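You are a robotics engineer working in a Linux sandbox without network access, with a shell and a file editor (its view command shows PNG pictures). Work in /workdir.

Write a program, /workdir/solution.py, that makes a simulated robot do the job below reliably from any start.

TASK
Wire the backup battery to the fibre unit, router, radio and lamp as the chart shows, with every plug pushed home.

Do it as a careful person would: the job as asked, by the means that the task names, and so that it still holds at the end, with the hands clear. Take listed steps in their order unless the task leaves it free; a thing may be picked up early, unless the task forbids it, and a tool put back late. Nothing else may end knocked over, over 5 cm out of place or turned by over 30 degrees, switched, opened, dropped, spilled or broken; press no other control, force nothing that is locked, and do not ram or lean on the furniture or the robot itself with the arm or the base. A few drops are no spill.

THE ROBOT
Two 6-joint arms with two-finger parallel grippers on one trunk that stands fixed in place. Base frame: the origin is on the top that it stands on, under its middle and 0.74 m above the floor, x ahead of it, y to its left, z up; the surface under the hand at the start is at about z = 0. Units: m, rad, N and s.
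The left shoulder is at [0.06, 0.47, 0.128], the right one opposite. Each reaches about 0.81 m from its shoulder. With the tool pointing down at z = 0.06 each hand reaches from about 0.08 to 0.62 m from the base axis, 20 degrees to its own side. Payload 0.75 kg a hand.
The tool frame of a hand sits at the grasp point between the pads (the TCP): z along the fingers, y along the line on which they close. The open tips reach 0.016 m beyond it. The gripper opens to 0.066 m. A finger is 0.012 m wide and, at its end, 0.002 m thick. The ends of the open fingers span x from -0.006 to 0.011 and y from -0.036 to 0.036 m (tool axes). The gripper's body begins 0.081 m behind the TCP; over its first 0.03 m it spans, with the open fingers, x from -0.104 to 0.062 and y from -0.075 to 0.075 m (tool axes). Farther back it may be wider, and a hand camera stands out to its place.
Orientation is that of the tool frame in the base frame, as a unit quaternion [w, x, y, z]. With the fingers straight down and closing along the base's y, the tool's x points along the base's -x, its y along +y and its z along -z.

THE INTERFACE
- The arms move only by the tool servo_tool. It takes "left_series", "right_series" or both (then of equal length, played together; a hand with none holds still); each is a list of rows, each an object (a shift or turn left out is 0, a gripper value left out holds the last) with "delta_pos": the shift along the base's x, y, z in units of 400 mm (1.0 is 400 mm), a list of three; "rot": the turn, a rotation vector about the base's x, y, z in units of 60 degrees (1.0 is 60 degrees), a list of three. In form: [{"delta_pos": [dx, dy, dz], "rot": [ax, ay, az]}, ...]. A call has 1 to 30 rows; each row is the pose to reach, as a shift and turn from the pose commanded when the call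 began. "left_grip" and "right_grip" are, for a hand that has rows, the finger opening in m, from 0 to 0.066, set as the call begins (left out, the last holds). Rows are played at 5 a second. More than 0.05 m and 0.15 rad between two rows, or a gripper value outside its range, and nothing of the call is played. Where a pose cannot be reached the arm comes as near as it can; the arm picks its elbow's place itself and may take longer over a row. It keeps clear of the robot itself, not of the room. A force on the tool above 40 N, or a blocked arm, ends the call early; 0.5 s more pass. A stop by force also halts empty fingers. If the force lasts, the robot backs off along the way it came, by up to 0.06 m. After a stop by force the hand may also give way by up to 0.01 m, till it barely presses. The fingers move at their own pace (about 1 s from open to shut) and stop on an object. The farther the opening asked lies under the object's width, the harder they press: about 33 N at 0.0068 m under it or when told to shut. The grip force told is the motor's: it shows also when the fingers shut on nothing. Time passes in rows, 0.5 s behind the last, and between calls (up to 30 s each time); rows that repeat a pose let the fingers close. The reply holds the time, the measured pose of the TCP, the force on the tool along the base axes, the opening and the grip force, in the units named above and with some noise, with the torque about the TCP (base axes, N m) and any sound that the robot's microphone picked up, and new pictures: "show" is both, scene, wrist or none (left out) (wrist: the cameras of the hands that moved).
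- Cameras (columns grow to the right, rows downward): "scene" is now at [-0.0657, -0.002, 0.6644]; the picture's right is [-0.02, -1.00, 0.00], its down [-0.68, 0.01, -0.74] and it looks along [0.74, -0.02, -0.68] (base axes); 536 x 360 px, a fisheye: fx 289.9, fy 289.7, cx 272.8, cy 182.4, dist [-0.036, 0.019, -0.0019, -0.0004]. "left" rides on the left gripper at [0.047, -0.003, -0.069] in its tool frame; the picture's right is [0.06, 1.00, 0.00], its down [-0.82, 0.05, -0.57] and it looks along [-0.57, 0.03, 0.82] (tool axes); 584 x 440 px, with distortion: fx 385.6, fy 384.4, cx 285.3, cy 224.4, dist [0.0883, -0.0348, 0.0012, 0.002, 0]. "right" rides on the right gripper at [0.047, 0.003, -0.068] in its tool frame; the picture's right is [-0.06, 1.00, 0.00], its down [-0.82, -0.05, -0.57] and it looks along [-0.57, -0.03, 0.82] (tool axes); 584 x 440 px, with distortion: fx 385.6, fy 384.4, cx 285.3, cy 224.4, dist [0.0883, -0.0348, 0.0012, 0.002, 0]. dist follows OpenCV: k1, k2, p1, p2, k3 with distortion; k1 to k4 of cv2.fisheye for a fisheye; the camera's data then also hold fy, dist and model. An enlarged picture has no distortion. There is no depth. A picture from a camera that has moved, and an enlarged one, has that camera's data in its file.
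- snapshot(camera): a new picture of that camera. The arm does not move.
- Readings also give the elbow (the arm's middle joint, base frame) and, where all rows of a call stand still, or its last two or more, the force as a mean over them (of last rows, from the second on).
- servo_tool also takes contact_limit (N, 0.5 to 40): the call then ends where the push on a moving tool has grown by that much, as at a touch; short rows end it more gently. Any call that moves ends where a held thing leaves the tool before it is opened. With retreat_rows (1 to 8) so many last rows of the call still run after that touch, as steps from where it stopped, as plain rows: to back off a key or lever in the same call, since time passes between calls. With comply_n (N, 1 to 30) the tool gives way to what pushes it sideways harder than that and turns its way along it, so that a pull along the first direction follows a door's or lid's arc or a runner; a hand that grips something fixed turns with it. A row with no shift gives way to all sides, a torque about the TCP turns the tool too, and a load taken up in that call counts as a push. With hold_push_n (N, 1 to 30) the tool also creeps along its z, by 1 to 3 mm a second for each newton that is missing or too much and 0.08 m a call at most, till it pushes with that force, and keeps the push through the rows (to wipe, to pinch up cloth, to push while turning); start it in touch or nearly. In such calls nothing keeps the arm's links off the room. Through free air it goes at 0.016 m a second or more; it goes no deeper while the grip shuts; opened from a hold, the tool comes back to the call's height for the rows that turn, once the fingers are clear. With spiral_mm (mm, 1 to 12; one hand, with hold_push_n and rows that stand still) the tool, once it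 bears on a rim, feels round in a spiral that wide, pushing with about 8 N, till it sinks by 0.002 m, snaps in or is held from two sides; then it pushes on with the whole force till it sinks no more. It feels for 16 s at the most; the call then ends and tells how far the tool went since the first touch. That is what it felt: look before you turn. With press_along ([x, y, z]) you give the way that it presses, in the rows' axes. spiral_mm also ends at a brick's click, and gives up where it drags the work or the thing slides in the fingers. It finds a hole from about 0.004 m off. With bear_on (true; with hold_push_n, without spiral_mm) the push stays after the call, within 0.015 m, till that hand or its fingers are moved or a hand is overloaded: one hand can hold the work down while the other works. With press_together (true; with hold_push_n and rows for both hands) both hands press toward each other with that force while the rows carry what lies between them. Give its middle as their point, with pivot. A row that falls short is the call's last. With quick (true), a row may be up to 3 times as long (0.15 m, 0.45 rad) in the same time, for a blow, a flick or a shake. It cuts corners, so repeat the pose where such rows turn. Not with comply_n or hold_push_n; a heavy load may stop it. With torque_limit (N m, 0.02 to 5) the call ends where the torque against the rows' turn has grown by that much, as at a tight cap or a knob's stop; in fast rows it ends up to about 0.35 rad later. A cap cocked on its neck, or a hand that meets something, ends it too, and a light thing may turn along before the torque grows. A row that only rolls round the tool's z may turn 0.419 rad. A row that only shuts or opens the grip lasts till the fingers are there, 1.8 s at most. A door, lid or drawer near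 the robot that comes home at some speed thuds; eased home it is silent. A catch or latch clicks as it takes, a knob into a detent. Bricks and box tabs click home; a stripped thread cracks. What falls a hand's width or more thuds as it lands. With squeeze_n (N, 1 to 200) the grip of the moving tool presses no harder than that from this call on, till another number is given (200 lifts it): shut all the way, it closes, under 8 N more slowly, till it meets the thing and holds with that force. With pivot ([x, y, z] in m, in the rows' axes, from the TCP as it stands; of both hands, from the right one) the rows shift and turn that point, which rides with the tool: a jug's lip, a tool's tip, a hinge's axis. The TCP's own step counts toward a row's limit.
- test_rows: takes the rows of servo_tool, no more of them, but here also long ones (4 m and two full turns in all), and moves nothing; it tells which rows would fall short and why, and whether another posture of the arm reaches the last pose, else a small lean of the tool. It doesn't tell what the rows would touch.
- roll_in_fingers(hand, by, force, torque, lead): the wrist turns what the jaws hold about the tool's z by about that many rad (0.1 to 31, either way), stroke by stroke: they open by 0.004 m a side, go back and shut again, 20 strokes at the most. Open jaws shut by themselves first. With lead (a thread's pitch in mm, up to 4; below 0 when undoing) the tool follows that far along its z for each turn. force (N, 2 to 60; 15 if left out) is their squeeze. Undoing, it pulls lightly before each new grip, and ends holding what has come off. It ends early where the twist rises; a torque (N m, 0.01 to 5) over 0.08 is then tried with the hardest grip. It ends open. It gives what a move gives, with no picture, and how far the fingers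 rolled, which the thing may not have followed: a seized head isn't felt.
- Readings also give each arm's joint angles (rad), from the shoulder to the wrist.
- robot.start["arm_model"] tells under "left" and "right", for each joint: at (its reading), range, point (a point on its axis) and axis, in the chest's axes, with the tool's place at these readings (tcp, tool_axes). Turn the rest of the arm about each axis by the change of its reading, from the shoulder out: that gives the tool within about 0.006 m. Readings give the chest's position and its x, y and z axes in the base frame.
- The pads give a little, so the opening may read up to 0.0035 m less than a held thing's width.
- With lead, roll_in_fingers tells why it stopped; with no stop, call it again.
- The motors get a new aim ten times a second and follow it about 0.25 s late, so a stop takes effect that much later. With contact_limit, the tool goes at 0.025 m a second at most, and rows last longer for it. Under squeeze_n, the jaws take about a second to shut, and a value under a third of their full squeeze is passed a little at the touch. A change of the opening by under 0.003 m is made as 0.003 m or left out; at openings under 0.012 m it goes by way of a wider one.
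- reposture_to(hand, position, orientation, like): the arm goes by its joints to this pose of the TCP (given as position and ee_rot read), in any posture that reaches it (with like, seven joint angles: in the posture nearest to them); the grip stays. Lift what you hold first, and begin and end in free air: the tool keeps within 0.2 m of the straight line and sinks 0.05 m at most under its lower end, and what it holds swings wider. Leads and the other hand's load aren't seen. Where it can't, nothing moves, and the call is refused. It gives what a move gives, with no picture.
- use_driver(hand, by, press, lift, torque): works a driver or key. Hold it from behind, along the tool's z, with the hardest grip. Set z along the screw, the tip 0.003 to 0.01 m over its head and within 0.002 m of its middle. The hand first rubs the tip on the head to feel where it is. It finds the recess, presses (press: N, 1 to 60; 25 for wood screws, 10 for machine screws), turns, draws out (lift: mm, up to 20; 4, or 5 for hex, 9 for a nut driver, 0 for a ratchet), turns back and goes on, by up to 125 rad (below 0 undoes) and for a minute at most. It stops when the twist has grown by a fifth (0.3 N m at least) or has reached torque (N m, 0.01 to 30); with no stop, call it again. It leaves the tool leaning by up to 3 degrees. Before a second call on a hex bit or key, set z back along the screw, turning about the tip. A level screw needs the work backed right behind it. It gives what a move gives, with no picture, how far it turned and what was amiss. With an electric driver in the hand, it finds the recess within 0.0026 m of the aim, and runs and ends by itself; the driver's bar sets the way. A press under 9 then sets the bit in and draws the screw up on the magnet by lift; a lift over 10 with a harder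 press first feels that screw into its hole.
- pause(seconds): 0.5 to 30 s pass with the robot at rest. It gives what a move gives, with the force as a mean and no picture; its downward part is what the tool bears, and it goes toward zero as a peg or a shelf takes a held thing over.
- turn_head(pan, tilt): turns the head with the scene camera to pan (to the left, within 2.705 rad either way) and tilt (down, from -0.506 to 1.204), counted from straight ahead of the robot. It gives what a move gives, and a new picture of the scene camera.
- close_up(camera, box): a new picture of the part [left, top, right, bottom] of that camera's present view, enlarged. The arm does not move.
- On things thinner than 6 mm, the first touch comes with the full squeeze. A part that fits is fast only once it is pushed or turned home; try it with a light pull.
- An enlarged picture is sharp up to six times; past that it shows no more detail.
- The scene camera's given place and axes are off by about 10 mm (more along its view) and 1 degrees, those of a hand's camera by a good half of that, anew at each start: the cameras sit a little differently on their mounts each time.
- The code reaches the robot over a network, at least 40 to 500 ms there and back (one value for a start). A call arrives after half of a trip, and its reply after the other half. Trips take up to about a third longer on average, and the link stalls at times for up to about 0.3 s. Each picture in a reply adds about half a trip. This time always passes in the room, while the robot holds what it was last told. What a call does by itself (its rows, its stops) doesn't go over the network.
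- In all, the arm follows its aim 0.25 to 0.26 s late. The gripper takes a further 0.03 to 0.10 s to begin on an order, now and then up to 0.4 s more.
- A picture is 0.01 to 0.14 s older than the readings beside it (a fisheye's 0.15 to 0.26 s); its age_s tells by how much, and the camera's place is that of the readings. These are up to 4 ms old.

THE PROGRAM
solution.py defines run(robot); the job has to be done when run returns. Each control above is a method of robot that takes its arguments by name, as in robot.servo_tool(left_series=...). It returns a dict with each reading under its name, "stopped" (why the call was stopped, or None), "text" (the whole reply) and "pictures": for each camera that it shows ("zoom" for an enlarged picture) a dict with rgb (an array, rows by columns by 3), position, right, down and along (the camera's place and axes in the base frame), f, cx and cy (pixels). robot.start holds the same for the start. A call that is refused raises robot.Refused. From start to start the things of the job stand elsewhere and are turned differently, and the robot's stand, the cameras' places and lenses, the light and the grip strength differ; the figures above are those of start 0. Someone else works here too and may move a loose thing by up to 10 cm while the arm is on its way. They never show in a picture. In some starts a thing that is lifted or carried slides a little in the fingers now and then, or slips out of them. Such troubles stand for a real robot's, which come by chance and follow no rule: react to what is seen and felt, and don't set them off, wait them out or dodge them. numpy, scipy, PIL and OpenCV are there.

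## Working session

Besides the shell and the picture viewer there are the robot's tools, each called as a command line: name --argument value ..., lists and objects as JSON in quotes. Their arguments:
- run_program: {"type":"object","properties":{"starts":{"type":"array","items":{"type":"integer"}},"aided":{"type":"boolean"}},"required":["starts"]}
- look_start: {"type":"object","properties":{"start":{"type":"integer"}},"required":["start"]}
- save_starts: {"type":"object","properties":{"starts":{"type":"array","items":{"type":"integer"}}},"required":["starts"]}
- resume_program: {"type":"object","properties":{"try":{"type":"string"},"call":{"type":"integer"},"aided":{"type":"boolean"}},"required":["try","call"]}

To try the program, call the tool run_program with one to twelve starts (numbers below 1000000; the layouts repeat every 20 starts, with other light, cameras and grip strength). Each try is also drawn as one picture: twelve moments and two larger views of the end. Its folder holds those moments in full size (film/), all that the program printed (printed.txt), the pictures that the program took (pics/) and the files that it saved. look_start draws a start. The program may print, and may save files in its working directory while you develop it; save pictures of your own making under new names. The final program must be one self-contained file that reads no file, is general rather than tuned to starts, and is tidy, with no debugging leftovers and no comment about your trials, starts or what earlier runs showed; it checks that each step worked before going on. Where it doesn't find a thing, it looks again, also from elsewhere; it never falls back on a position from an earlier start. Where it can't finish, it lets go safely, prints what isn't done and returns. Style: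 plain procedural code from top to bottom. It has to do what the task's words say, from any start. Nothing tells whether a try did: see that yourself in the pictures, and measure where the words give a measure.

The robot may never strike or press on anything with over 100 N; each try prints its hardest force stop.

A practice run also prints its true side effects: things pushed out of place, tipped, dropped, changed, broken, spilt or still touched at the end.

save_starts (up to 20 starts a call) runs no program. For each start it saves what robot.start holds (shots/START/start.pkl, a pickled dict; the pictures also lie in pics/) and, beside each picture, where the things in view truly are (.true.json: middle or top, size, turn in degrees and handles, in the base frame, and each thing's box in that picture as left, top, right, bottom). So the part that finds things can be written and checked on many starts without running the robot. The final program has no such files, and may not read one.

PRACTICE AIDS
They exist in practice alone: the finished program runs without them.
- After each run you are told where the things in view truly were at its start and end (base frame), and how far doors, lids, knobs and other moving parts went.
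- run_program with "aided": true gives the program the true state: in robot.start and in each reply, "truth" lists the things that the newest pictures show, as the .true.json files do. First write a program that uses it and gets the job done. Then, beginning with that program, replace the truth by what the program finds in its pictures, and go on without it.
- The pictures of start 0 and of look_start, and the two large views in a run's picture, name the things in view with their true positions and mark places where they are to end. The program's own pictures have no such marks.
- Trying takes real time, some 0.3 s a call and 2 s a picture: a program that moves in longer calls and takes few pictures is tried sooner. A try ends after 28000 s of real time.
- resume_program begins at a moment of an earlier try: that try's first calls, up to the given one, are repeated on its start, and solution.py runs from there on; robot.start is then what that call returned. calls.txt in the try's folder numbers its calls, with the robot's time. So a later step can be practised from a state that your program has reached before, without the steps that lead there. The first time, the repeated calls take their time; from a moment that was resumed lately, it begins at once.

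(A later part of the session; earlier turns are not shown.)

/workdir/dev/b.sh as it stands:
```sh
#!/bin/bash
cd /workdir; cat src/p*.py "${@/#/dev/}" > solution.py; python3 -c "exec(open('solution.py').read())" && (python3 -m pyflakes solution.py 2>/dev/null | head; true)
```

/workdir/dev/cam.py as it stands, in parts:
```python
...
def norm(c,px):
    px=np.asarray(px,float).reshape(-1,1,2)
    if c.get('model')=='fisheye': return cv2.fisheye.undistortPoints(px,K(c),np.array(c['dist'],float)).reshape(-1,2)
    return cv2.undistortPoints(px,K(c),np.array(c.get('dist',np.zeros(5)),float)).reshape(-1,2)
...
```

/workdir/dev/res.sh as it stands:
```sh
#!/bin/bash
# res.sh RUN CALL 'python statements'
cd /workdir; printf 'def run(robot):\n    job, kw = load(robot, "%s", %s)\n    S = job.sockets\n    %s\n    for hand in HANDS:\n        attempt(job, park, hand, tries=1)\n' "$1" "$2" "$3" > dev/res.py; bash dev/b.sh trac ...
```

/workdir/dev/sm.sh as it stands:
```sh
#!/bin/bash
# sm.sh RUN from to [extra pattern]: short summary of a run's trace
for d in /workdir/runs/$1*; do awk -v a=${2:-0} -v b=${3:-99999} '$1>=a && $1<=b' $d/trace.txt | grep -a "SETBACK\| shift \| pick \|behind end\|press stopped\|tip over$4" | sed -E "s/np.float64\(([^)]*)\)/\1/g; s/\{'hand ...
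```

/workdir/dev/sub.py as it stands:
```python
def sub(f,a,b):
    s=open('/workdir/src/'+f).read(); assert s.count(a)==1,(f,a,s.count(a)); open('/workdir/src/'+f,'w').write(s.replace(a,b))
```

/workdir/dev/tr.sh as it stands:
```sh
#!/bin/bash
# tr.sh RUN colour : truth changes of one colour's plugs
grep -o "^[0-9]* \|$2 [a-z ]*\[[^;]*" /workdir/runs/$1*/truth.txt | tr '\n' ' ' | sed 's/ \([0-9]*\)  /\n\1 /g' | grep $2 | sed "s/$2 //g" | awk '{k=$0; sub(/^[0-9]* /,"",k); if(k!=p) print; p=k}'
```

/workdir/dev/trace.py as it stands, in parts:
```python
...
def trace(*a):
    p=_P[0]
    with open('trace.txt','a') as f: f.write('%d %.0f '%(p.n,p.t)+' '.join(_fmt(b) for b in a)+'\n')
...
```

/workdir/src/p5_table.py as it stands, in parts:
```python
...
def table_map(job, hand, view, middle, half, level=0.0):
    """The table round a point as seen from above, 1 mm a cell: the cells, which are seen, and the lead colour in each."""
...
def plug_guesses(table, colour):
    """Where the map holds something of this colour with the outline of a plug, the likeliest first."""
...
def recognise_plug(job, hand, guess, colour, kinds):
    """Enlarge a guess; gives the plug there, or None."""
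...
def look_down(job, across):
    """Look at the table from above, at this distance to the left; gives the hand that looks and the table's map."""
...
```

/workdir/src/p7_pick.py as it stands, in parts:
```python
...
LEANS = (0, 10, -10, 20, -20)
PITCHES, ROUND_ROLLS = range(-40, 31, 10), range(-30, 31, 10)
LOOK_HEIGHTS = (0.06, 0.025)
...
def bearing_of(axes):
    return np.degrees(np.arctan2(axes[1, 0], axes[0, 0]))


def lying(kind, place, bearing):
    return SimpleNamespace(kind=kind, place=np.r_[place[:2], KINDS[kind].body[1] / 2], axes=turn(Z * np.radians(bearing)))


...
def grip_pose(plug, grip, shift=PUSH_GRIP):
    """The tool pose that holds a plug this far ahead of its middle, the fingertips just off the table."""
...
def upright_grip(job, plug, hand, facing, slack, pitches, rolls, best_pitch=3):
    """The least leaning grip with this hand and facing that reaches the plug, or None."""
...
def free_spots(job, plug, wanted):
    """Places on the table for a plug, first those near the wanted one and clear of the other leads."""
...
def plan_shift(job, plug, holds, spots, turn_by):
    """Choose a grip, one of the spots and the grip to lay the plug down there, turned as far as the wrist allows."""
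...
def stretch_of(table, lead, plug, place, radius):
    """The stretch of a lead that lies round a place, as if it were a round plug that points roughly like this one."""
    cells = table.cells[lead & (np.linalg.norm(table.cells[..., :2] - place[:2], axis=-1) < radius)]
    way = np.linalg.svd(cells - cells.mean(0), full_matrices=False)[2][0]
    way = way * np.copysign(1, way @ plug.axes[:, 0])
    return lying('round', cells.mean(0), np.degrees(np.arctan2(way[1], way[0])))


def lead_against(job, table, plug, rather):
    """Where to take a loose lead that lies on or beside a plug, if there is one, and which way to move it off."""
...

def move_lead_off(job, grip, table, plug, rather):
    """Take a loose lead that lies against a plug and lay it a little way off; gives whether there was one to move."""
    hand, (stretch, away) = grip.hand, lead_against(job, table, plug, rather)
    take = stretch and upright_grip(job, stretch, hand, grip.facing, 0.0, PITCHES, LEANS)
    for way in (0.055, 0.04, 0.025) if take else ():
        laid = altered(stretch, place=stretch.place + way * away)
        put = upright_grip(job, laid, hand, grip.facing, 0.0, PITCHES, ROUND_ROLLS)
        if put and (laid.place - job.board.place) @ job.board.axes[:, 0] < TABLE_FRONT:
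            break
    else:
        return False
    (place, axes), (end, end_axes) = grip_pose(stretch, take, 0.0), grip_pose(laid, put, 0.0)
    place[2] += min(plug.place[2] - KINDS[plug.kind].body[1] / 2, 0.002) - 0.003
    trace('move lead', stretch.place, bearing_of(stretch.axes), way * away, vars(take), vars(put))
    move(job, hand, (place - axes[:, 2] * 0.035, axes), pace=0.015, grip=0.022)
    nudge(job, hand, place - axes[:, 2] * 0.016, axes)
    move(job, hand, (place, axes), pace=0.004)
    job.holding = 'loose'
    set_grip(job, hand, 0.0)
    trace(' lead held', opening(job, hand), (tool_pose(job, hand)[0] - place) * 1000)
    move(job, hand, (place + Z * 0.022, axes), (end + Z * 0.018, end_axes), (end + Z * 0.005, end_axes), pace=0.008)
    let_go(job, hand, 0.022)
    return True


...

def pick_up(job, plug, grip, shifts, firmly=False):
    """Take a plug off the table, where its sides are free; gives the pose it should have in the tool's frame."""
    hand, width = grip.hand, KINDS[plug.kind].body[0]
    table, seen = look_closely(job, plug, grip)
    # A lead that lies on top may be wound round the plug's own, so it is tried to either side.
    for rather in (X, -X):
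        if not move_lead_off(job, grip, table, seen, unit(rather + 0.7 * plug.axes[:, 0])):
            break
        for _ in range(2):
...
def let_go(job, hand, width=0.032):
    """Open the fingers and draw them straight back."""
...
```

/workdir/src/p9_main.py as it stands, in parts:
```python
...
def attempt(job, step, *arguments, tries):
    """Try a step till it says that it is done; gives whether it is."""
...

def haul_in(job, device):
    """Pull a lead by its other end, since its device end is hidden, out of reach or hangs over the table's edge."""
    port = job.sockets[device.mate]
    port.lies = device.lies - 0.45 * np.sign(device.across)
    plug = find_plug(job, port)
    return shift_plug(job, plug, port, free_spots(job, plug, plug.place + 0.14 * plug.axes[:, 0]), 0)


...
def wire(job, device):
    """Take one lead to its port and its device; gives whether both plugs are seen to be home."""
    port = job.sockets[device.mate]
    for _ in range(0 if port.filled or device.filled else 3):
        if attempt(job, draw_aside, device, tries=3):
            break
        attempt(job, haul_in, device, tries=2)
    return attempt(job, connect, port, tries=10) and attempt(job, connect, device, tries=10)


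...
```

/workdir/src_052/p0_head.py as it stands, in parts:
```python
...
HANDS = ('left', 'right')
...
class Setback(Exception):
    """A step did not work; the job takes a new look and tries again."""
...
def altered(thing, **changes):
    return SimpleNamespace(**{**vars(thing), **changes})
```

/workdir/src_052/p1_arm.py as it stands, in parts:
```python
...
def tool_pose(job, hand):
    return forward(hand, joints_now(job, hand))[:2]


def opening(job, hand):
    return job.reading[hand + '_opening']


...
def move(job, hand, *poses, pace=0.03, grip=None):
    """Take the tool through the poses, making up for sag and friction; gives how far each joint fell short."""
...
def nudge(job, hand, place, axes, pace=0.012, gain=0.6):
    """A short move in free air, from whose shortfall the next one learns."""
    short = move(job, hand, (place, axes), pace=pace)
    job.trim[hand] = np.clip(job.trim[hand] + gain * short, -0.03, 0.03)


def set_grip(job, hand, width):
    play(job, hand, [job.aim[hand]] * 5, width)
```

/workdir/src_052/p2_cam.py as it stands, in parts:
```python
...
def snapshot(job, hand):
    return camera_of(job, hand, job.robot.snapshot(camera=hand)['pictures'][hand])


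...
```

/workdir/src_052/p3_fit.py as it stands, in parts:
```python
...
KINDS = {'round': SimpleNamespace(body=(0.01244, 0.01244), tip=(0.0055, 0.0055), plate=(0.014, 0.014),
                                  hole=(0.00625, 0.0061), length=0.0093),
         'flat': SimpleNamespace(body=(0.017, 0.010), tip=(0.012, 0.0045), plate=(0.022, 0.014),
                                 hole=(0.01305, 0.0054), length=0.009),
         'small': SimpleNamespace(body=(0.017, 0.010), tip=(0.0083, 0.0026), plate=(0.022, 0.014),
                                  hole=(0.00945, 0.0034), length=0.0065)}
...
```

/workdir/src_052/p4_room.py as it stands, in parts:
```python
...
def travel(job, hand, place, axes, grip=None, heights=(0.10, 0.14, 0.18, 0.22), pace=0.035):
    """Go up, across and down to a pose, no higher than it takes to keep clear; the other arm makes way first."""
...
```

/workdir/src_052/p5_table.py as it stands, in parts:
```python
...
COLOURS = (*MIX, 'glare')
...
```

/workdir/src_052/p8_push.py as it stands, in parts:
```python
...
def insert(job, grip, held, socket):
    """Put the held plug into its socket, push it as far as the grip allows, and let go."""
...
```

```bash
cd /workdir; python3 - <<'E'
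import sys; sys.path.insert(0,'dev')
from sub import sub
sub('p7_pick.py',"""    cells = table.cells[lead & (np.linalg.norm(table.cells[..., :2] - place[:2], axis=-1) < radius)]
""","""    cells = table.cells[lead & (np.linalg.norm(table.cells[..., :2] - place[:2], axis=-1) < radius)]
    if not len(cells):
        raise Setback('a lead is no longer where it was')
""")
s=open('src/p7_pick.py').read()
a=s.index('def move_lead_off'); b=s.index('def pick_up')
s=s[:a]+'''def carry_cord(job, stretch, take, laid, put, level):
    """Pinch a stretch of a lead where the table has this level, and lay it down elsewhere."""
    hand, (place, axes), (end, end_axes) = take.hand, grip_pose(stretch, take, 0.0), grip_pose(laid, put, 0.0)
    place[2] += level - 0.003
    trace('move lead', stretch.place, bearing_of(stretch.axes), laid.place, vars(take), vars(put))
    move(job, hand, (place - axes[:, 2] * 0.035, axes), pace=0.015, grip=0.022)
    nudge(job, hand, place - axes[:, 2] * 0.016, axes)
    move(job, hand, (place, axes), pace=0.004)
    job.holding = 'loose'
    set_grip(job, hand, 0.0)
    trace(' lead held', opening(job, hand), (tool_pose(job, hand)[0] - place) * 1000)
    move(job, hand, (place + Z * 0.022, axes), (end + Z * 0.018, end_axes), (end + Z * 0.005, end_axes), pace=0.008)
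    let_go(job, hand, 0.022)


def move_lead_off(job, grip, table, plug, rather):
    """Take a loose lead that lies against a plug and lay it a little way off; gives whether there was one to move."""
    stretch, away = lead_against(job, table, plug, rather)
    take = stretch and upright_grip(job, stretch, grip.hand, grip.facing, 0.0, PITCHES, LEANS)
    for way in (0.055, 0.04, 0.025) if take else ():
        laid = altered(stretch, place=stretch.place + way * away)
        put = upright_grip(job, laid, grip.hand, grip.facing, 0.0, PITCHES, ROUND_ROLLS)
        if put and (laid.place - job.board.place) @ job.board.axes[:, 0] < TABLE_FRONT - 0.015:
            carry_cord(job, stretch, take, laid, put, min(plug.place[2] - KINDS[plug.kind].body[1] / 2, 0.002))
            return True
    return False


def hover(job, plug, grip):
    """Hold the hand over a plug; gives the map round it."""
    hand, (place, axes) = grip.hand, grip_pose(plug, grip)
    travel(job, hand, place + axes @ [0.0 if grip.facing else 0.012, 0, -LOOK_HEIGHTS[0]], axes, grip=0.05)
    return table_map(job, hand, snapshot(job, hand), plug.place, (0.06, 0.06), job.level[hand] if grip.facing else 0.0)


def look_closely(job, plug, grip):
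    """Gives the map round a plug, and the plug as seen from just above."""
    table = hover(job, plug, grip)
    guesses = [altered(guess, axes=plug.axes) for guess in plug_guesses(table, plug.colour)
               if abs(guess.axes[:, 0] @ plug.axes[:, 0]) > 0.8]
    for guess in guesses[:1] + [plug]:
        seen = recognise_plug(job, grip.hand, guess, plug.colour, [plug.kind])
        if seen:
            return table, seen
    raise Setback('the %s plug is no longer where it was' % plug.colour)


'''+s[b:]
open('src/p7_pick.py','w').write(s)
sub('p9_main.py','''def haul_in(job, device):
    """Pull a lead by its other end, since its device end is hidden, out of reach or hangs over the table's edge."""
''','''def overhang(job, colour):
    """Look for a lead of this colour that runs over the table's edge; gives its last stretch on the table, or None."""
    for across in job.board.place[1] + np.arange(-0.48, 0.5, 0.16):
        _, table = look_down(job, across)
        ahead, aside, _ = np.moveaxis((table.cells - job.board.place) @ job.board.axes, -1, 0)
        outside = np.maximum(ahead - TABLE_FRONT, np.abs(aside) - TABLE_SIDE + 0.04)
        own = table.colours == COLOURS.index(colour)
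        pieces = cv2.connectedComponents(cv2.dilate(own.astype(np.uint8), np.ones((7, 7))))[1] * own
        lead = own & np.isin(pieces, pieces[own & (outside > 0.025)])
        room = cv2.distanceTransform((own | (table.colours < 0)).astype(np.uint8), cv2.DIST_L2, 3) / 1000
        worth = np.where(lead & (outside < 0), np.minimum(room, 0.016) + 0.3 * outside, -1)
        if np.sum(worth > -1) > 40:
            place = table.cells.reshape(-1, 3)[worth.argmax()]
            return altered(stretch_of(table, lead, lying('round', place, 180), place, 0.012), colour=colour)
    return None


def fish_in(job, device):
    """Pinch a lead that hangs over the table's edge, and draw it up towards its port; gives whether there was one."""
    stretch = overhang(job, device.colour)
    if not stretch:
        return False
    spots = free_spots(job, stretch, job.sockets[device.mate].place + 0.09 * X)
    take, laid, put = plan_shift(job, stretch, list(product(HANDS, (0, 180))), spots, 0)
    table = hover(job, stretch, take)
    stretch = stretch_of(table, table.colours == COLOURS.index(device.colour), stretch, stretch.place, 0.025)
    carry_cord(job, stretch, take, laid, put, -0.004)
    return True


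def haul_in(job, device):
    """Pull a lead by its other end, since its device end is hidden or out of reach."""
''')
sub('p9_main.py','''        attempt(job, haul_in, device, tries=2)
    return attempt(job, connect, port, tries=10) and attempt(job, connect, device, tries=10)
''','''        if not attempt(job, fish_in, device, tries=1):
            attempt(job, haul_in, device, tries=2)
    for _ in range(3):
        if attempt(job, connect, port, tries=10) and attempt(job, connect, device, tries=10):
            return True
        if not attempt(job, fish_in, device, tries=1):
            break
    return False
''')
E
bash dev/res.sh 045_start89 225 "print(wire(job, S['lamp']))"; ls runs/045_start89/job_22*
```

```text
runs/045_start89/job_221.pkl
runs/045_start89/job_225.pkl
```

resume_program --try "045_start89" --call 225 --aided true

```text
start 89: the program ran to its end; ended at 1049 s after 315 calls; force stops 0; side effects: bk orange lead a on the floor; bk orange lead b on the floor; picture: runs/054_start89/film.png
truly, at the start (base frame, m): yellow lead middle [0.358, -0.08, 0.003]; yellow round plug middle [0.368, 0.166, 0.006], turned -2.0 degrees; yellow round plug middle [0.348, -0.325, 0.006], turned 178.0 degrees; blue lead middle [0.393, 0.135, 0.003]; blue round plug middle [0.433, 0.377, 0.006], turned -9.0 degrees; blue round plug middle [0.35, -0.107, 0.006], turned 168.0 degrees; white lead middle [0.463, 0.078, 0.003]; white flat plug middle [0.574, -0.139, 0.005], turned -151.0 degrees; white small flat plug middle [0.393, 0.305, 0.006], turned 13.0 degrees; orange lead middle [0.464, -0.026, 0.003]; orange flat plug middle [0.493, -0.27, 0.005], turned -174.0 degrees; orange round plug middle [0.43, 0.217, 0.006], turned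 12.0 degrees
truly, at the end (base frame, m): yellow lead middle [0.344, -0.081, 0.003]; yellow round plug middle [0.348, -0.325, 0.006], turned 177.0 degrees; blue lead middle [0.355, 0.134, 0.003]; blue round plug middle [0.431, 0.363, 0.006], turned -21.0 degrees; blue round plug middle [0.349, -0.109, 0.006], turned -173.0 degrees; white lead middle [0.449, 0.121, 0.018]; white flat plug middle [0.33, 0.055, 0.042], turned 89.0 degrees; orange lead middle [0.589, 0.063, -0.735]; orange flat plug middle [0.746, 0.11, -0.735], turned 95.0 degrees
Setback: no loose orange plug is in sight
Setback: no loose orange plug is in sight
Setback: no loose orange plug is in sight
Setback: no loose orange plug is in sight
False
```

```bash
cd /workdir; bash dev/sm.sh 054_start89 0 9999 "\|== connect\|move lead\|lead held" | head; bash dev/tr.sh 054_start89 orange | cut -c1-120 | head -24
```

```text
268 SETBACK no loose orange plug is in sight
290 move lead [0.592 0.075 0.006] -179.3 [0.442 0.104 0.006] l f0 p10 r30 {'hand': 'left', 'facing': 0, 'pitch': 10, 'roll': 
294  lead held 0.001 [8.929 6.005 10.02]
342 SETBACK no loose orange plug is in sight
362 move lead [0.592 0.081 0.006] 167.6 [0.427 0.104 0.006] l f0 p30 r10 {'hand': 'left', 'facing': 0, 'pitch': 20, 'roll': 0
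366  lead held 0.002 [3.794 -0.162 8.134]
414 SETBACK no loose orange plug is in sight
434 move lead [0.592 0.089 0.006] 169.8 [0.412 0.104 0.006] l f0 p30 r10 {'hand': 'left', 'facing': 0, 'pitch': 10, 'roll': 0
438  lead held 0.002 [4.191 -0.403 8.034]
443 == connect USB B 817.8
226  flat [0.495, 0.048, 0.008] y121 t80 h18
227 flat [0.495, 0.048, 0.008] y121 t80 h18
294 flat [0.495, 0.049, 0.007] y121 t81 h17
295 flat [0.379, 0.034, 0.01] y161 t72 h24
296 flat [0.375, 0.03, 0.007] y166 t82 h17
297 flat [0.38, 0.03, 0.005] y150 t90 h11
298 flat [0.511, 0.084, 0.009] y87 t85 h21
299 flat [0.513, 0.09, 0.01] y86 t89 h21
300 flat [0.514, 0.091, 0.01] y85 t88 h21
301 flat [0.514, 0.09, 0.01] y85 t88 h21
366 flat [0.514, 0.09, 0.01] y84 t88 h21
367 flat [0.361, 0.094, 0.012] y106 t65 h32
368 flat [0.352, 0.086, 0.011] y117 t82 h23
369 flat [0.366, 0.092, 0.005] y90 t90 h11
370 flat [0.409, 0.093, 0.005] y90 t90 h11
371 flat [0.514, 0.089, 0.008] y88 t86 h17
372 flat [0.514, 0.092, 0.009] y91 t88 h19
438 flat [0.515, 0.091, 0.009] y89 t88 h18
439 flat [0.361, 0.103, 0.014] y155 t68 h34
440 flat [0.346, 0.103, 0.018] y120 t54 h44
441 flat [0.398, 0.112, 0.005] y92 t90 h11
442 flat [0.518, 0.101, 0.009] y96 t80 h20
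443 flat [0.75, 0.107, -0.732] y-180 t92 h19
444 flat [0.746, 0.11, -0.735] y95 t90 h11
```

```bash
cd /workdir; python3 - <<'E'
import sys; sys.path.insert(0,'dev')
from sub import sub
sub('p7_pick.py','''def carry_cord(job, stretch, take, laid, put, level):
    """Pinch a stretch of a lead where the table has this level, and lay it down elsewhere."""''','''def carry_cord(job, stretch, take, laid, put, level, by_way_of=()):
    """Pinch a stretch of a lead where the table has this level, and lay it down elsewhere."""''')
sub('p7_pick.py','''    move(job, hand, (place + Z * 0.022, axes), (end + Z * 0.018, end_axes), (end + Z * 0.005, end_axes), pace=0.008)
''','''    move(job, hand, (place + Z * 0.022, axes), *((point, end_axes) for point in (*by_way_of, end + Z * 0.018, end + Z * 0.005)),
         pace=0.008)
''')
sub('p9_main.py','''    spots = free_spots(job, stretch, job.sockets[device.mate].place + 0.09 * X)
''','''    before_port = job.sockets[device.mate].place + 0.1 * X
    spots = free_spots(job, stretch, before_port + np.copysign(0.22, stretch.place[1]) * Y)
''')
sub('p9_main.py','''    carry_cord(job, stretch, take, laid, put, -0.004)
''','''    carry_cord(job, stretch, take, laid, put, -0.004, [before_port + 0.25 * Z])
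''')
E
bash dev/res.sh 045_start89 225 "print(attempt(job, fish_in, S['lamp'], tries=1), wire(job, S['lamp']))"
```

```text
(no output)
```

resume_program --try "045_start89" --call 225 --aided true

```text
start 89: the program ran to its end; ended at 1281 s after 420 calls; force stops 0; side effects: bk orange lead a on the floor; bk orange lead b on the floor; picture: runs/055_start89/film.png
truly, at the start (base frame, m): yellow lead middle [0.358, -0.08, 0.003]; yellow round plug middle [0.368, 0.166, 0.006], turned -2.0 degrees; yellow round plug middle [0.348, -0.325, 0.006], turned 178.0 degrees; blue lead middle [0.393, 0.135, 0.003]; blue round plug middle [0.433, 0.377, 0.006], turned -9.0 degrees; blue round plug middle [0.35, -0.107, 0.006], turned 168.0 degrees; white lead middle [0.463, 0.078, 0.003]; white flat plug middle [0.574, -0.139, 0.005], turned -151.0 degrees; white small flat plug middle [0.393, 0.305, 0.006], turned 13.0 degrees; orange lead middle [0.464, -0.026, 0.003]; orange flat plug middle [0.493, -0.27, 0.005], turned -174.0 degrees; orange round plug middle [0.43, 0.217, 0.006], turned 12.0 degrees
truly, at the end (base frame, m): yellow lead middle [0.358, -0.08, 0.003]; yellow round plug middle [0.348, -0.325, 0.006], turned 178.0 degrees; blue lead middle [0.392, 0.135, 0.003]; blue round plug middle [0.433, 0.377, 0.006], turned -9.0 degrees; blue round plug middle [0.35, -0.107, 0.007], turned 168.0 degrees; white lead middle [0.451, 0.128, 0.017]; white flat plug middle [0.33, 0.055, 0.042], turned 89.0 degrees; orange lead middle [0.673, 0.146, -0.735]; orange flat plug middle [0.862, 0.227, -0.735], turned -46.0 degrees
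Setback: no loose orange plug is in sight
Setback: no loose orange plug is in sight
Setback: no loose orange plug is in sight
Setback: no loose orange plug is in sight
Setback: no loose orange plug is in sight
Setback: no loose orange plug is in sight
True False
```

```bash
cd /workdir; bash dev/sm.sh 055_start89 0 400 "\|== connect\|move lead\|lead held" | head -5; bash dev/tr.sh 055_start89 orange | cut -c1-120 | head -24; sed -n '248,262p' runs/055_start89/calls.txt | tr '\n' ';'
```

```text
247 move lead [0.591 0.074 0.006] -178.9 [0.457 0.309 0.006] l f0 p10 r30 {'hand': 'left', 'facing': 0, 'pitch': 10, 'roll': 
251  lead held 0.001 [8.332 7.904 9.921]
302 SETBACK no loose orange plug is in sight
323 move lead [0.591 0.197 0.006] -169.6 [0.457 0.309 0.006] l f0 p10 r0 {'hand': 'left', 'facing': 0, 'pitch': 10, 'roll': 0
327  lead held 0.000 [-1.623 -9.292 6.78]
226  flat [0.495, 0.048, 0.008] y121 t80 h18
227 flat [0.495, 0.048, 0.008] y121 t80 h18
251 flat [0.495, 0.05, 0.007] y121 t82 h17
252 flat [0.447, 0.092, 0.066] y93 t15 h47
253 flat [0.369, 0.098, 0.194] y89 t10 h48
254 flat [0.392, 0.209, 0.059] y89 t10 h49
255 flat [0.399, 0.219, 0.028] y-150 t94 h20
257 flat [0.396, 0.213, 0.026] y-120 t93 h19
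258 flat [0.398, 0.213, 0.021] y71 t69 h33
260 flat [0.508, 0.167, 0.008] y115 t81 h18
327 flat [0.507, 0.164, 0.008] y108 t81 h18
328 flat [0.458, 0.138, 0.094] y103 t26 h47
329 flat [0.367, 0.091, 0.229] y98 t24 h49
330 flat [0.386, 0.193, 0.109] y90 t23 h50
331 flat [0.401, 0.251, 0.034] y172 t97 h24
332 flat [0.378, 0.28, 0.012] y89 t81 h27
333 flat [0.391, 0.284, 0.009] y102 t90 h18
334 flat [0.4, 0.281, 0.014] y95 t68 h35
335 flat [0.4, 0.281, 0.014] y96 t67 h35
336 flat [0.862, 0.227, -0.735] y-46 t90 h11
645 flat [0.862, 0.227, -0.735] y-46 t90 h11 
248 425.2 s servo_tool;249 426.7 s servo_tool;250 428.7 s servo_tool;251 430.8 s servo_tool;252 435.9 s servo_tool;253 441.1 s servo_tool;254 446.1 s servo_tool;255 451.2 s servo_tool;256 452.1 s servo_tool;257 453.9 s servo_tool;258 455.8 s servo_tool;259 456.7 s reposture_to;260 461.8 s servo_tool;261 464.0 s servo_tool;262 464.1 s snapshot;
```

```bash
cd /workdir; python3 - <<'E'
import sys; sys.path.insert(0,'dev')
from sub import sub
sub('p9_main.py','''    before_port = job.sockets[device.mate].place + 0.1 * X
    spots = free_spots(job, stretch, before_port + np.copysign(0.22, stretch.place[1]) * Y)
    take, laid, put = plan_shift(job, stretch, list(product(HANDS, (0, 180))), spots, 0)
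''','''    port, across = job.sockets[device.mate], stretch.place[1]
    wanted = port.place + 0.08 * X
    if not port.filled:
        wanted[1] = across + np.copysign(0.42, across * (0.2 - abs(across)))
    take, laid, put = plan_shift(job, stretch, list(product(HANDS, (0, 180))), free_spots(job, stretch, wanted), 0)
''')
sub('p9_main.py','''[before_port + 0.25 * Z])''','''[np.array([wanted[0], (across + laid.place[1]) / 2, 0.29])])''')
sub('p9_main.py','''and draw it up towards its port; gives''','''and draw it up; gives''')
E
bash dev/res.sh 045_start89 225 "print(attempt(job, fish_in, S['lamp'], tries=1), attempt(job, draw_aside, S['lamp'], tries=1))"
```

```text
(no output)
```

resume_program --try "045_start89" --call 225 --aided true

```text
start 89: the program ran to its end; ended at 558 s after 81 calls; force stops 0; side effects: bk orange lead a on the floor; bk orange lead b on the floor; picture: runs/056_start89/film.png
truly, at the start (base frame, m): yellow lead middle [0.358, -0.08, 0.003]; yellow round plug middle [0.368, 0.166, 0.006], turned -2.0 degrees; yellow round plug middle [0.348, -0.325, 0.006], turned 178.0 degrees; blue lead middle [0.393, 0.135, 0.003]; blue round plug middle [0.433, 0.377, 0.006], turned -9.0 degrees; blue round plug middle [0.35, -0.107, 0.006], turned 168.0 degrees; white lead middle [0.463, 0.078, 0.003]; white flat plug middle [0.574, -0.139, 0.005], turned -151.0 degrees; white small flat plug middle [0.393, 0.305, 0.006], turned 13.0 degrees; orange lead middle [0.464, -0.026, 0.003]; orange flat plug middle [0.493, -0.27, 0.005], turned -174.0 degrees; orange round plug middle [0.43, 0.217, 0.006], turned 12.0 degrees
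truly, at the end (base frame, m): yellow lead middle [0.358, -0.08, 0.003]; yellow round plug middle [0.348, -0.325, 0.006], turned 178.0 degrees; blue lead middle [0.393, 0.135, 0.003]; blue round plug middle [0.433, 0.377, 0.006], turned -9.0 degrees; blue round plug middle [0.35, -0.107, 0.007], turned 168.0 degrees; white lead middle [0.448, 0.117, 0.019]; white flat plug middle [0.33, 0.055, 0.042], turned 89.0 degrees
Setback: no loose orange plug is in sight
True False
```

```bash
cd /workdir; bash dev/sm.sh 056_start89 0 400 "\|== connect\|move lead\|lead held" | head -5; bash dev/tr.sh 056_start89 orange | cut -c1-120 | head -24; ls runs/056_start89/film
```

```text
246 move lead [0.576 0.078 0.006] -173.1 [0.397 0.496 0.006] l f0 p30 r20 {'hand': 'left', 'facing': 0, 'pitch': 20, 'roll': 
250  lead held 0.001 [2.449 -2.48 7.8]
298 SETBACK no loose orange plug is in sight
226  flat [0.495, 0.048, 0.008] y121 t80 h18
227 flat [0.495, 0.048, 0.008] y121 t80 h18
250 flat [0.495, 0.05, 0.008] y114 t80 h19
251 flat [0.443, 0.161, 0.085] y130 t26 h50
252 flat [0.361, 0.257, 0.21] y119 t26 h49
253 flat [0.343, 0.371, 0.134] y118 t24 h50
254 flat [0.332, 0.472, 0.018] y126 t42 h42
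255 flat [0.319, 0.476, 0.008] y120 t79 h19
256 flat [0.359, 0.479, 0.005] y99 t90 h11
257 flat [0.619, 0.431, 0.013] y86 t110 h33
258 flat [0.789, 0.433, -0.733] y0 t90 h14
306 flat [0.789, 0.433, -0.733] y0 t90 h14 
00_373s.png
01_396s.png
02_396s.png
03_418s.png
04_443s.png
05_468s.png
06_468s.png
07_494s.png
08_521s.png
09_549s.png
10_549s.png
11_558s.png
```

View /workdir/runs/056_start89/film.png

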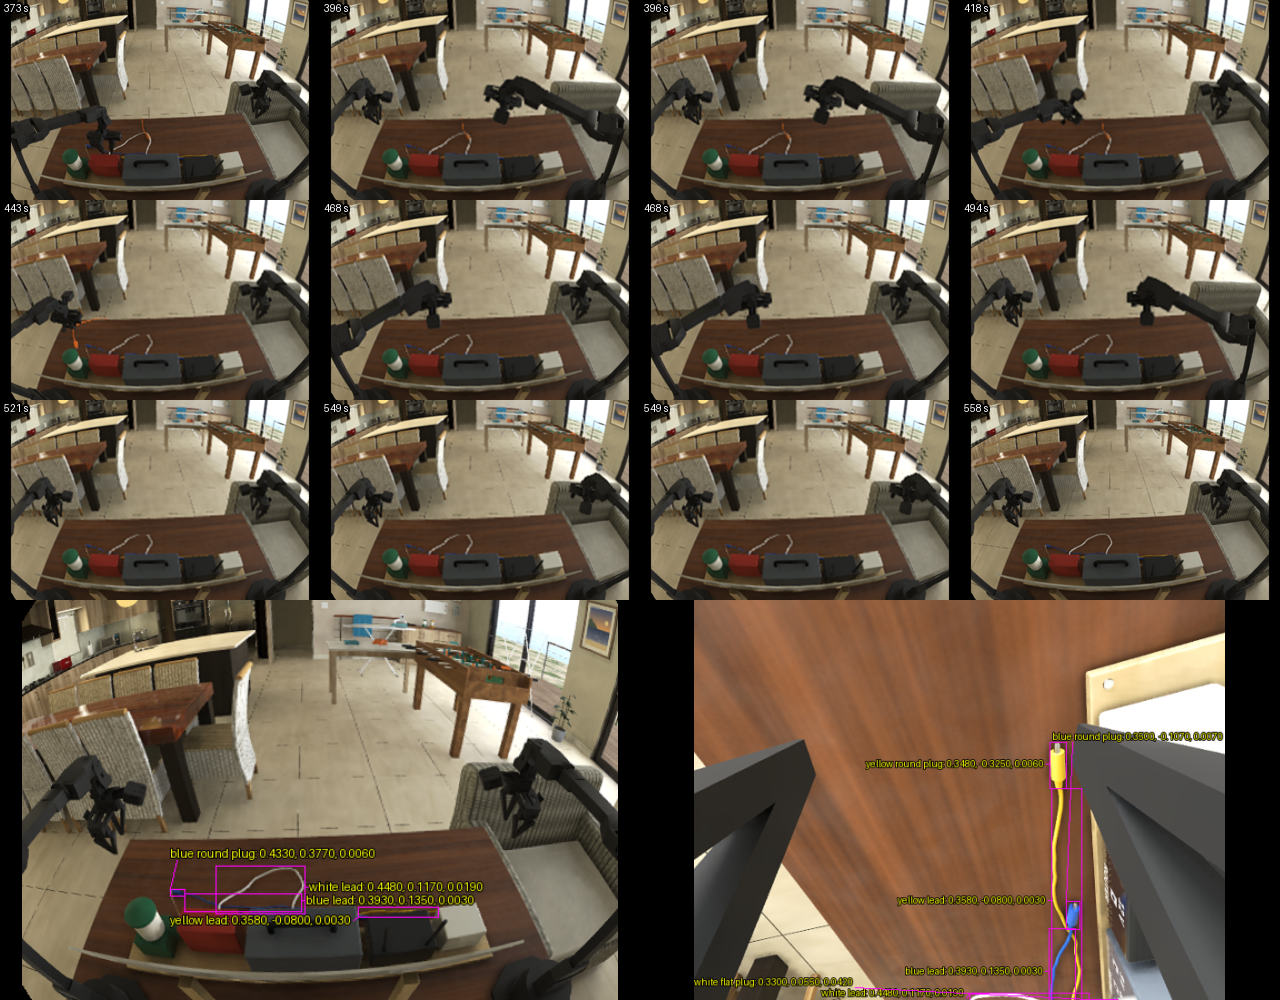

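```bash
cd /workdir; python3 - <<'E'
import sys; sys.path.insert(0,'dev')
from sub import sub
sub('p9_main.py','''    port, across = job.sockets[device.mate], stretch.place[1]
    wanted = port.place + 0.08 * X
    if not port.filled:
        wanted[1] = across + np.copysign(0.42, across * (0.2 - abs(across)))
''','''    port, across = job.sockets[device.mate], stretch.place[1]
    wanted, height = port.place + 0.09 * X, 0.15
    if not port.filled:
        # A loose lead slides back unless all of it has come up over the edge.
        wanted[1], height = across + np.copysign(0.35, across * (0.2 - abs(across))), 0.42
''')
sub('p9_main.py','''[np.array([wanted[0], (across + laid.place[1]) / 2, 0.29])])''','''[np.array([wanted[0], across, height])])''')
E
bash dev/res.sh 045_start89 225 "print(attempt(job, fish_in, S['lamp'], tries=1), attempt(job, draw_aside, S['lamp'], tries=1))"
```

```text
(no output)
```

resume_program --try "045_start89" --call 225 --aided true

```text
start 89: the program ran to its end; ended at 536 s after 68 calls; force stops 0; side effects: none; picture: runs/057_start89/film.png
truly, at the start (base frame, m): yellow lead middle [0.358, -0.08, 0.003]; yellow round plug middle [0.368, 0.166, 0.006], turned -2.0 degrees; yellow round plug middle [0.348, -0.325, 0.006], turned 178.0 degrees; blue lead middle [0.393, 0.135, 0.003]; blue round plug middle [0.433, 0.377, 0.006], turned -9.0 degrees; blue round plug middle [0.35, -0.107, 0.006], turned 168.0 degrees; white lead middle [0.463, 0.078, 0.003]; white flat plug middle [0.574, -0.139, 0.005], turned -151.0 degrees; white small flat plug middle [0.393, 0.305, 0.006], turned 13.0 degrees; orange lead middle [0.464, -0.026, 0.003]; orange flat plug middle [0.493, -0.27, 0.005], turned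 -174.0 degrees; orange round plug middle [0.43, 0.217, 0.006], turned 12.0 degrees
truly, at the end (base frame, m): yellow lead middle [0.358, -0.08, 0.003]; yellow round plug middle [0.368, 0.166, 0.006], turned -2.0 degrees; yellow round plug middle [0.348, -0.325, 0.006], turned 178.0 degrees; blue lead middle [0.392, 0.135, 0.003]; blue round plug middle [0.433, 0.377, 0.006], turned -9.0 degrees; blue round plug middle [0.35, -0.107, 0.007], turned 168.0 degrees; white lead middle [0.447, 0.117, 0.019]; white flat plug middle [0.33, 0.055, 0.042], turned 89.0 degrees; orange lead middle [0.402, 0.567, 0.004]; orange round plug middle [0.431, 0.519, 0.006], turned -76.0 degrees
True True
```

```bash
cd /workdir; bash dev/sm.sh 057_start89 0 400 "\|== connect\|move lead\|lead held" | head -5; bash dev/tr.sh 057_start89 orange | cut -c1-120 | head -24
```

```text
246 move lead [0.576 0.079 0.006] -173 [0.397 0.425 0.006] l f0 p30 r20 {'hand': 'left', 'facing': 0, 'pitch': 10, 'roll': 0}
250  lead held 0.001 [2.69 -2.888 7.899]
268 shift [0.458 0.111 0.006] -123.8 to [0.412 0.529 0.006] -170 l f0 p0 r0
272 pick orange round l f0 p0 r0 [0.462 0.106 0.008] -123.8 0.000 [0 0] [0 0]
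226  flat [0.495, 0.048, 0.008] y121 t80 h18
227 flat [0.495, 0.048, 0.008] y121 t80 h18
250 flat [0.495, 0.049, 0.008] y115 t80 h19
251 flat [0.455, 0.07, 0.117] y110 t26 h47
252 flat [0.389, 0.071, 0.279] y103 t24 h46
253 flat [0.354, 0.135, 0.294] y102 t22 h48
254 flat [0.348, 0.252, 0.17] y105 t24 h48
255 flat [0.344, 0.366, 0.041] y108 t26 h48
256 flat [0.337, 0.374, 0.014] y127 t73 h33
257 flat [0.335, 0.375, 0.009] y164 t90 h17
265 flat [0.335, 0.375, 0.009] y164 t90 h17 round [0.464, 0.111, 0.006] y147 t90 h16
278 flat [0.335, 0.375, 0.009] y164 t90 h17 round [0.464, 0.111, 0.006] y148 t90 h16
279 flat [0.335, 0.376, 0.009] y-126 t93 h20 round [0.464, 0.109, 0.043] y147 t90 h15
280 flat [0.335, 0.378, 0.009] y-96 t90 h17 round [0.501, 0.493, 0.106] y147 t90 h15
281 flat [0.342, 0.387, 0.009] y14 t90 h17 round [0.513, 0.627, 0.115] y143 t91 h16
282 flat [0.344, 0.387, 0.009] y-65 t90 h17 round [0.513, 0.627, 0.061] y142 t92 h17
283 flat [0.354, 0.412, 0.009] y-125 t90 h17 round [0.427, 0.533, 0.028] y109 t88 h16
284 flat [0.354, 0.412, 0.009] y-125 t90 h17 round [0.414, 0.531, 0.026] y109 t88 h17
285 flat [0.354, 0.416, 0.009] y-124 t90 h17 round [0.413, 0.531, 0.009] y107 t88 h16
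286 flat [0.354, 0.416, 0.009] y-116 t90 h17 round [0.421, 0.525, 0.006] y-81 t90 h16
287 flat [0.354, 0.416, 0.009] y-114 t90 h17 round [0.431, 0.519, 0.006] y-76 t90 h16
293 flat [0.354, 0.416, 0.009] y-114 t90 h17 round [0.431, 0.519, 0.006] y-76 t90 h16 
```

```bash
cd /workdir; bash dev/b.sh trace.py
```

```text
(no output)
```

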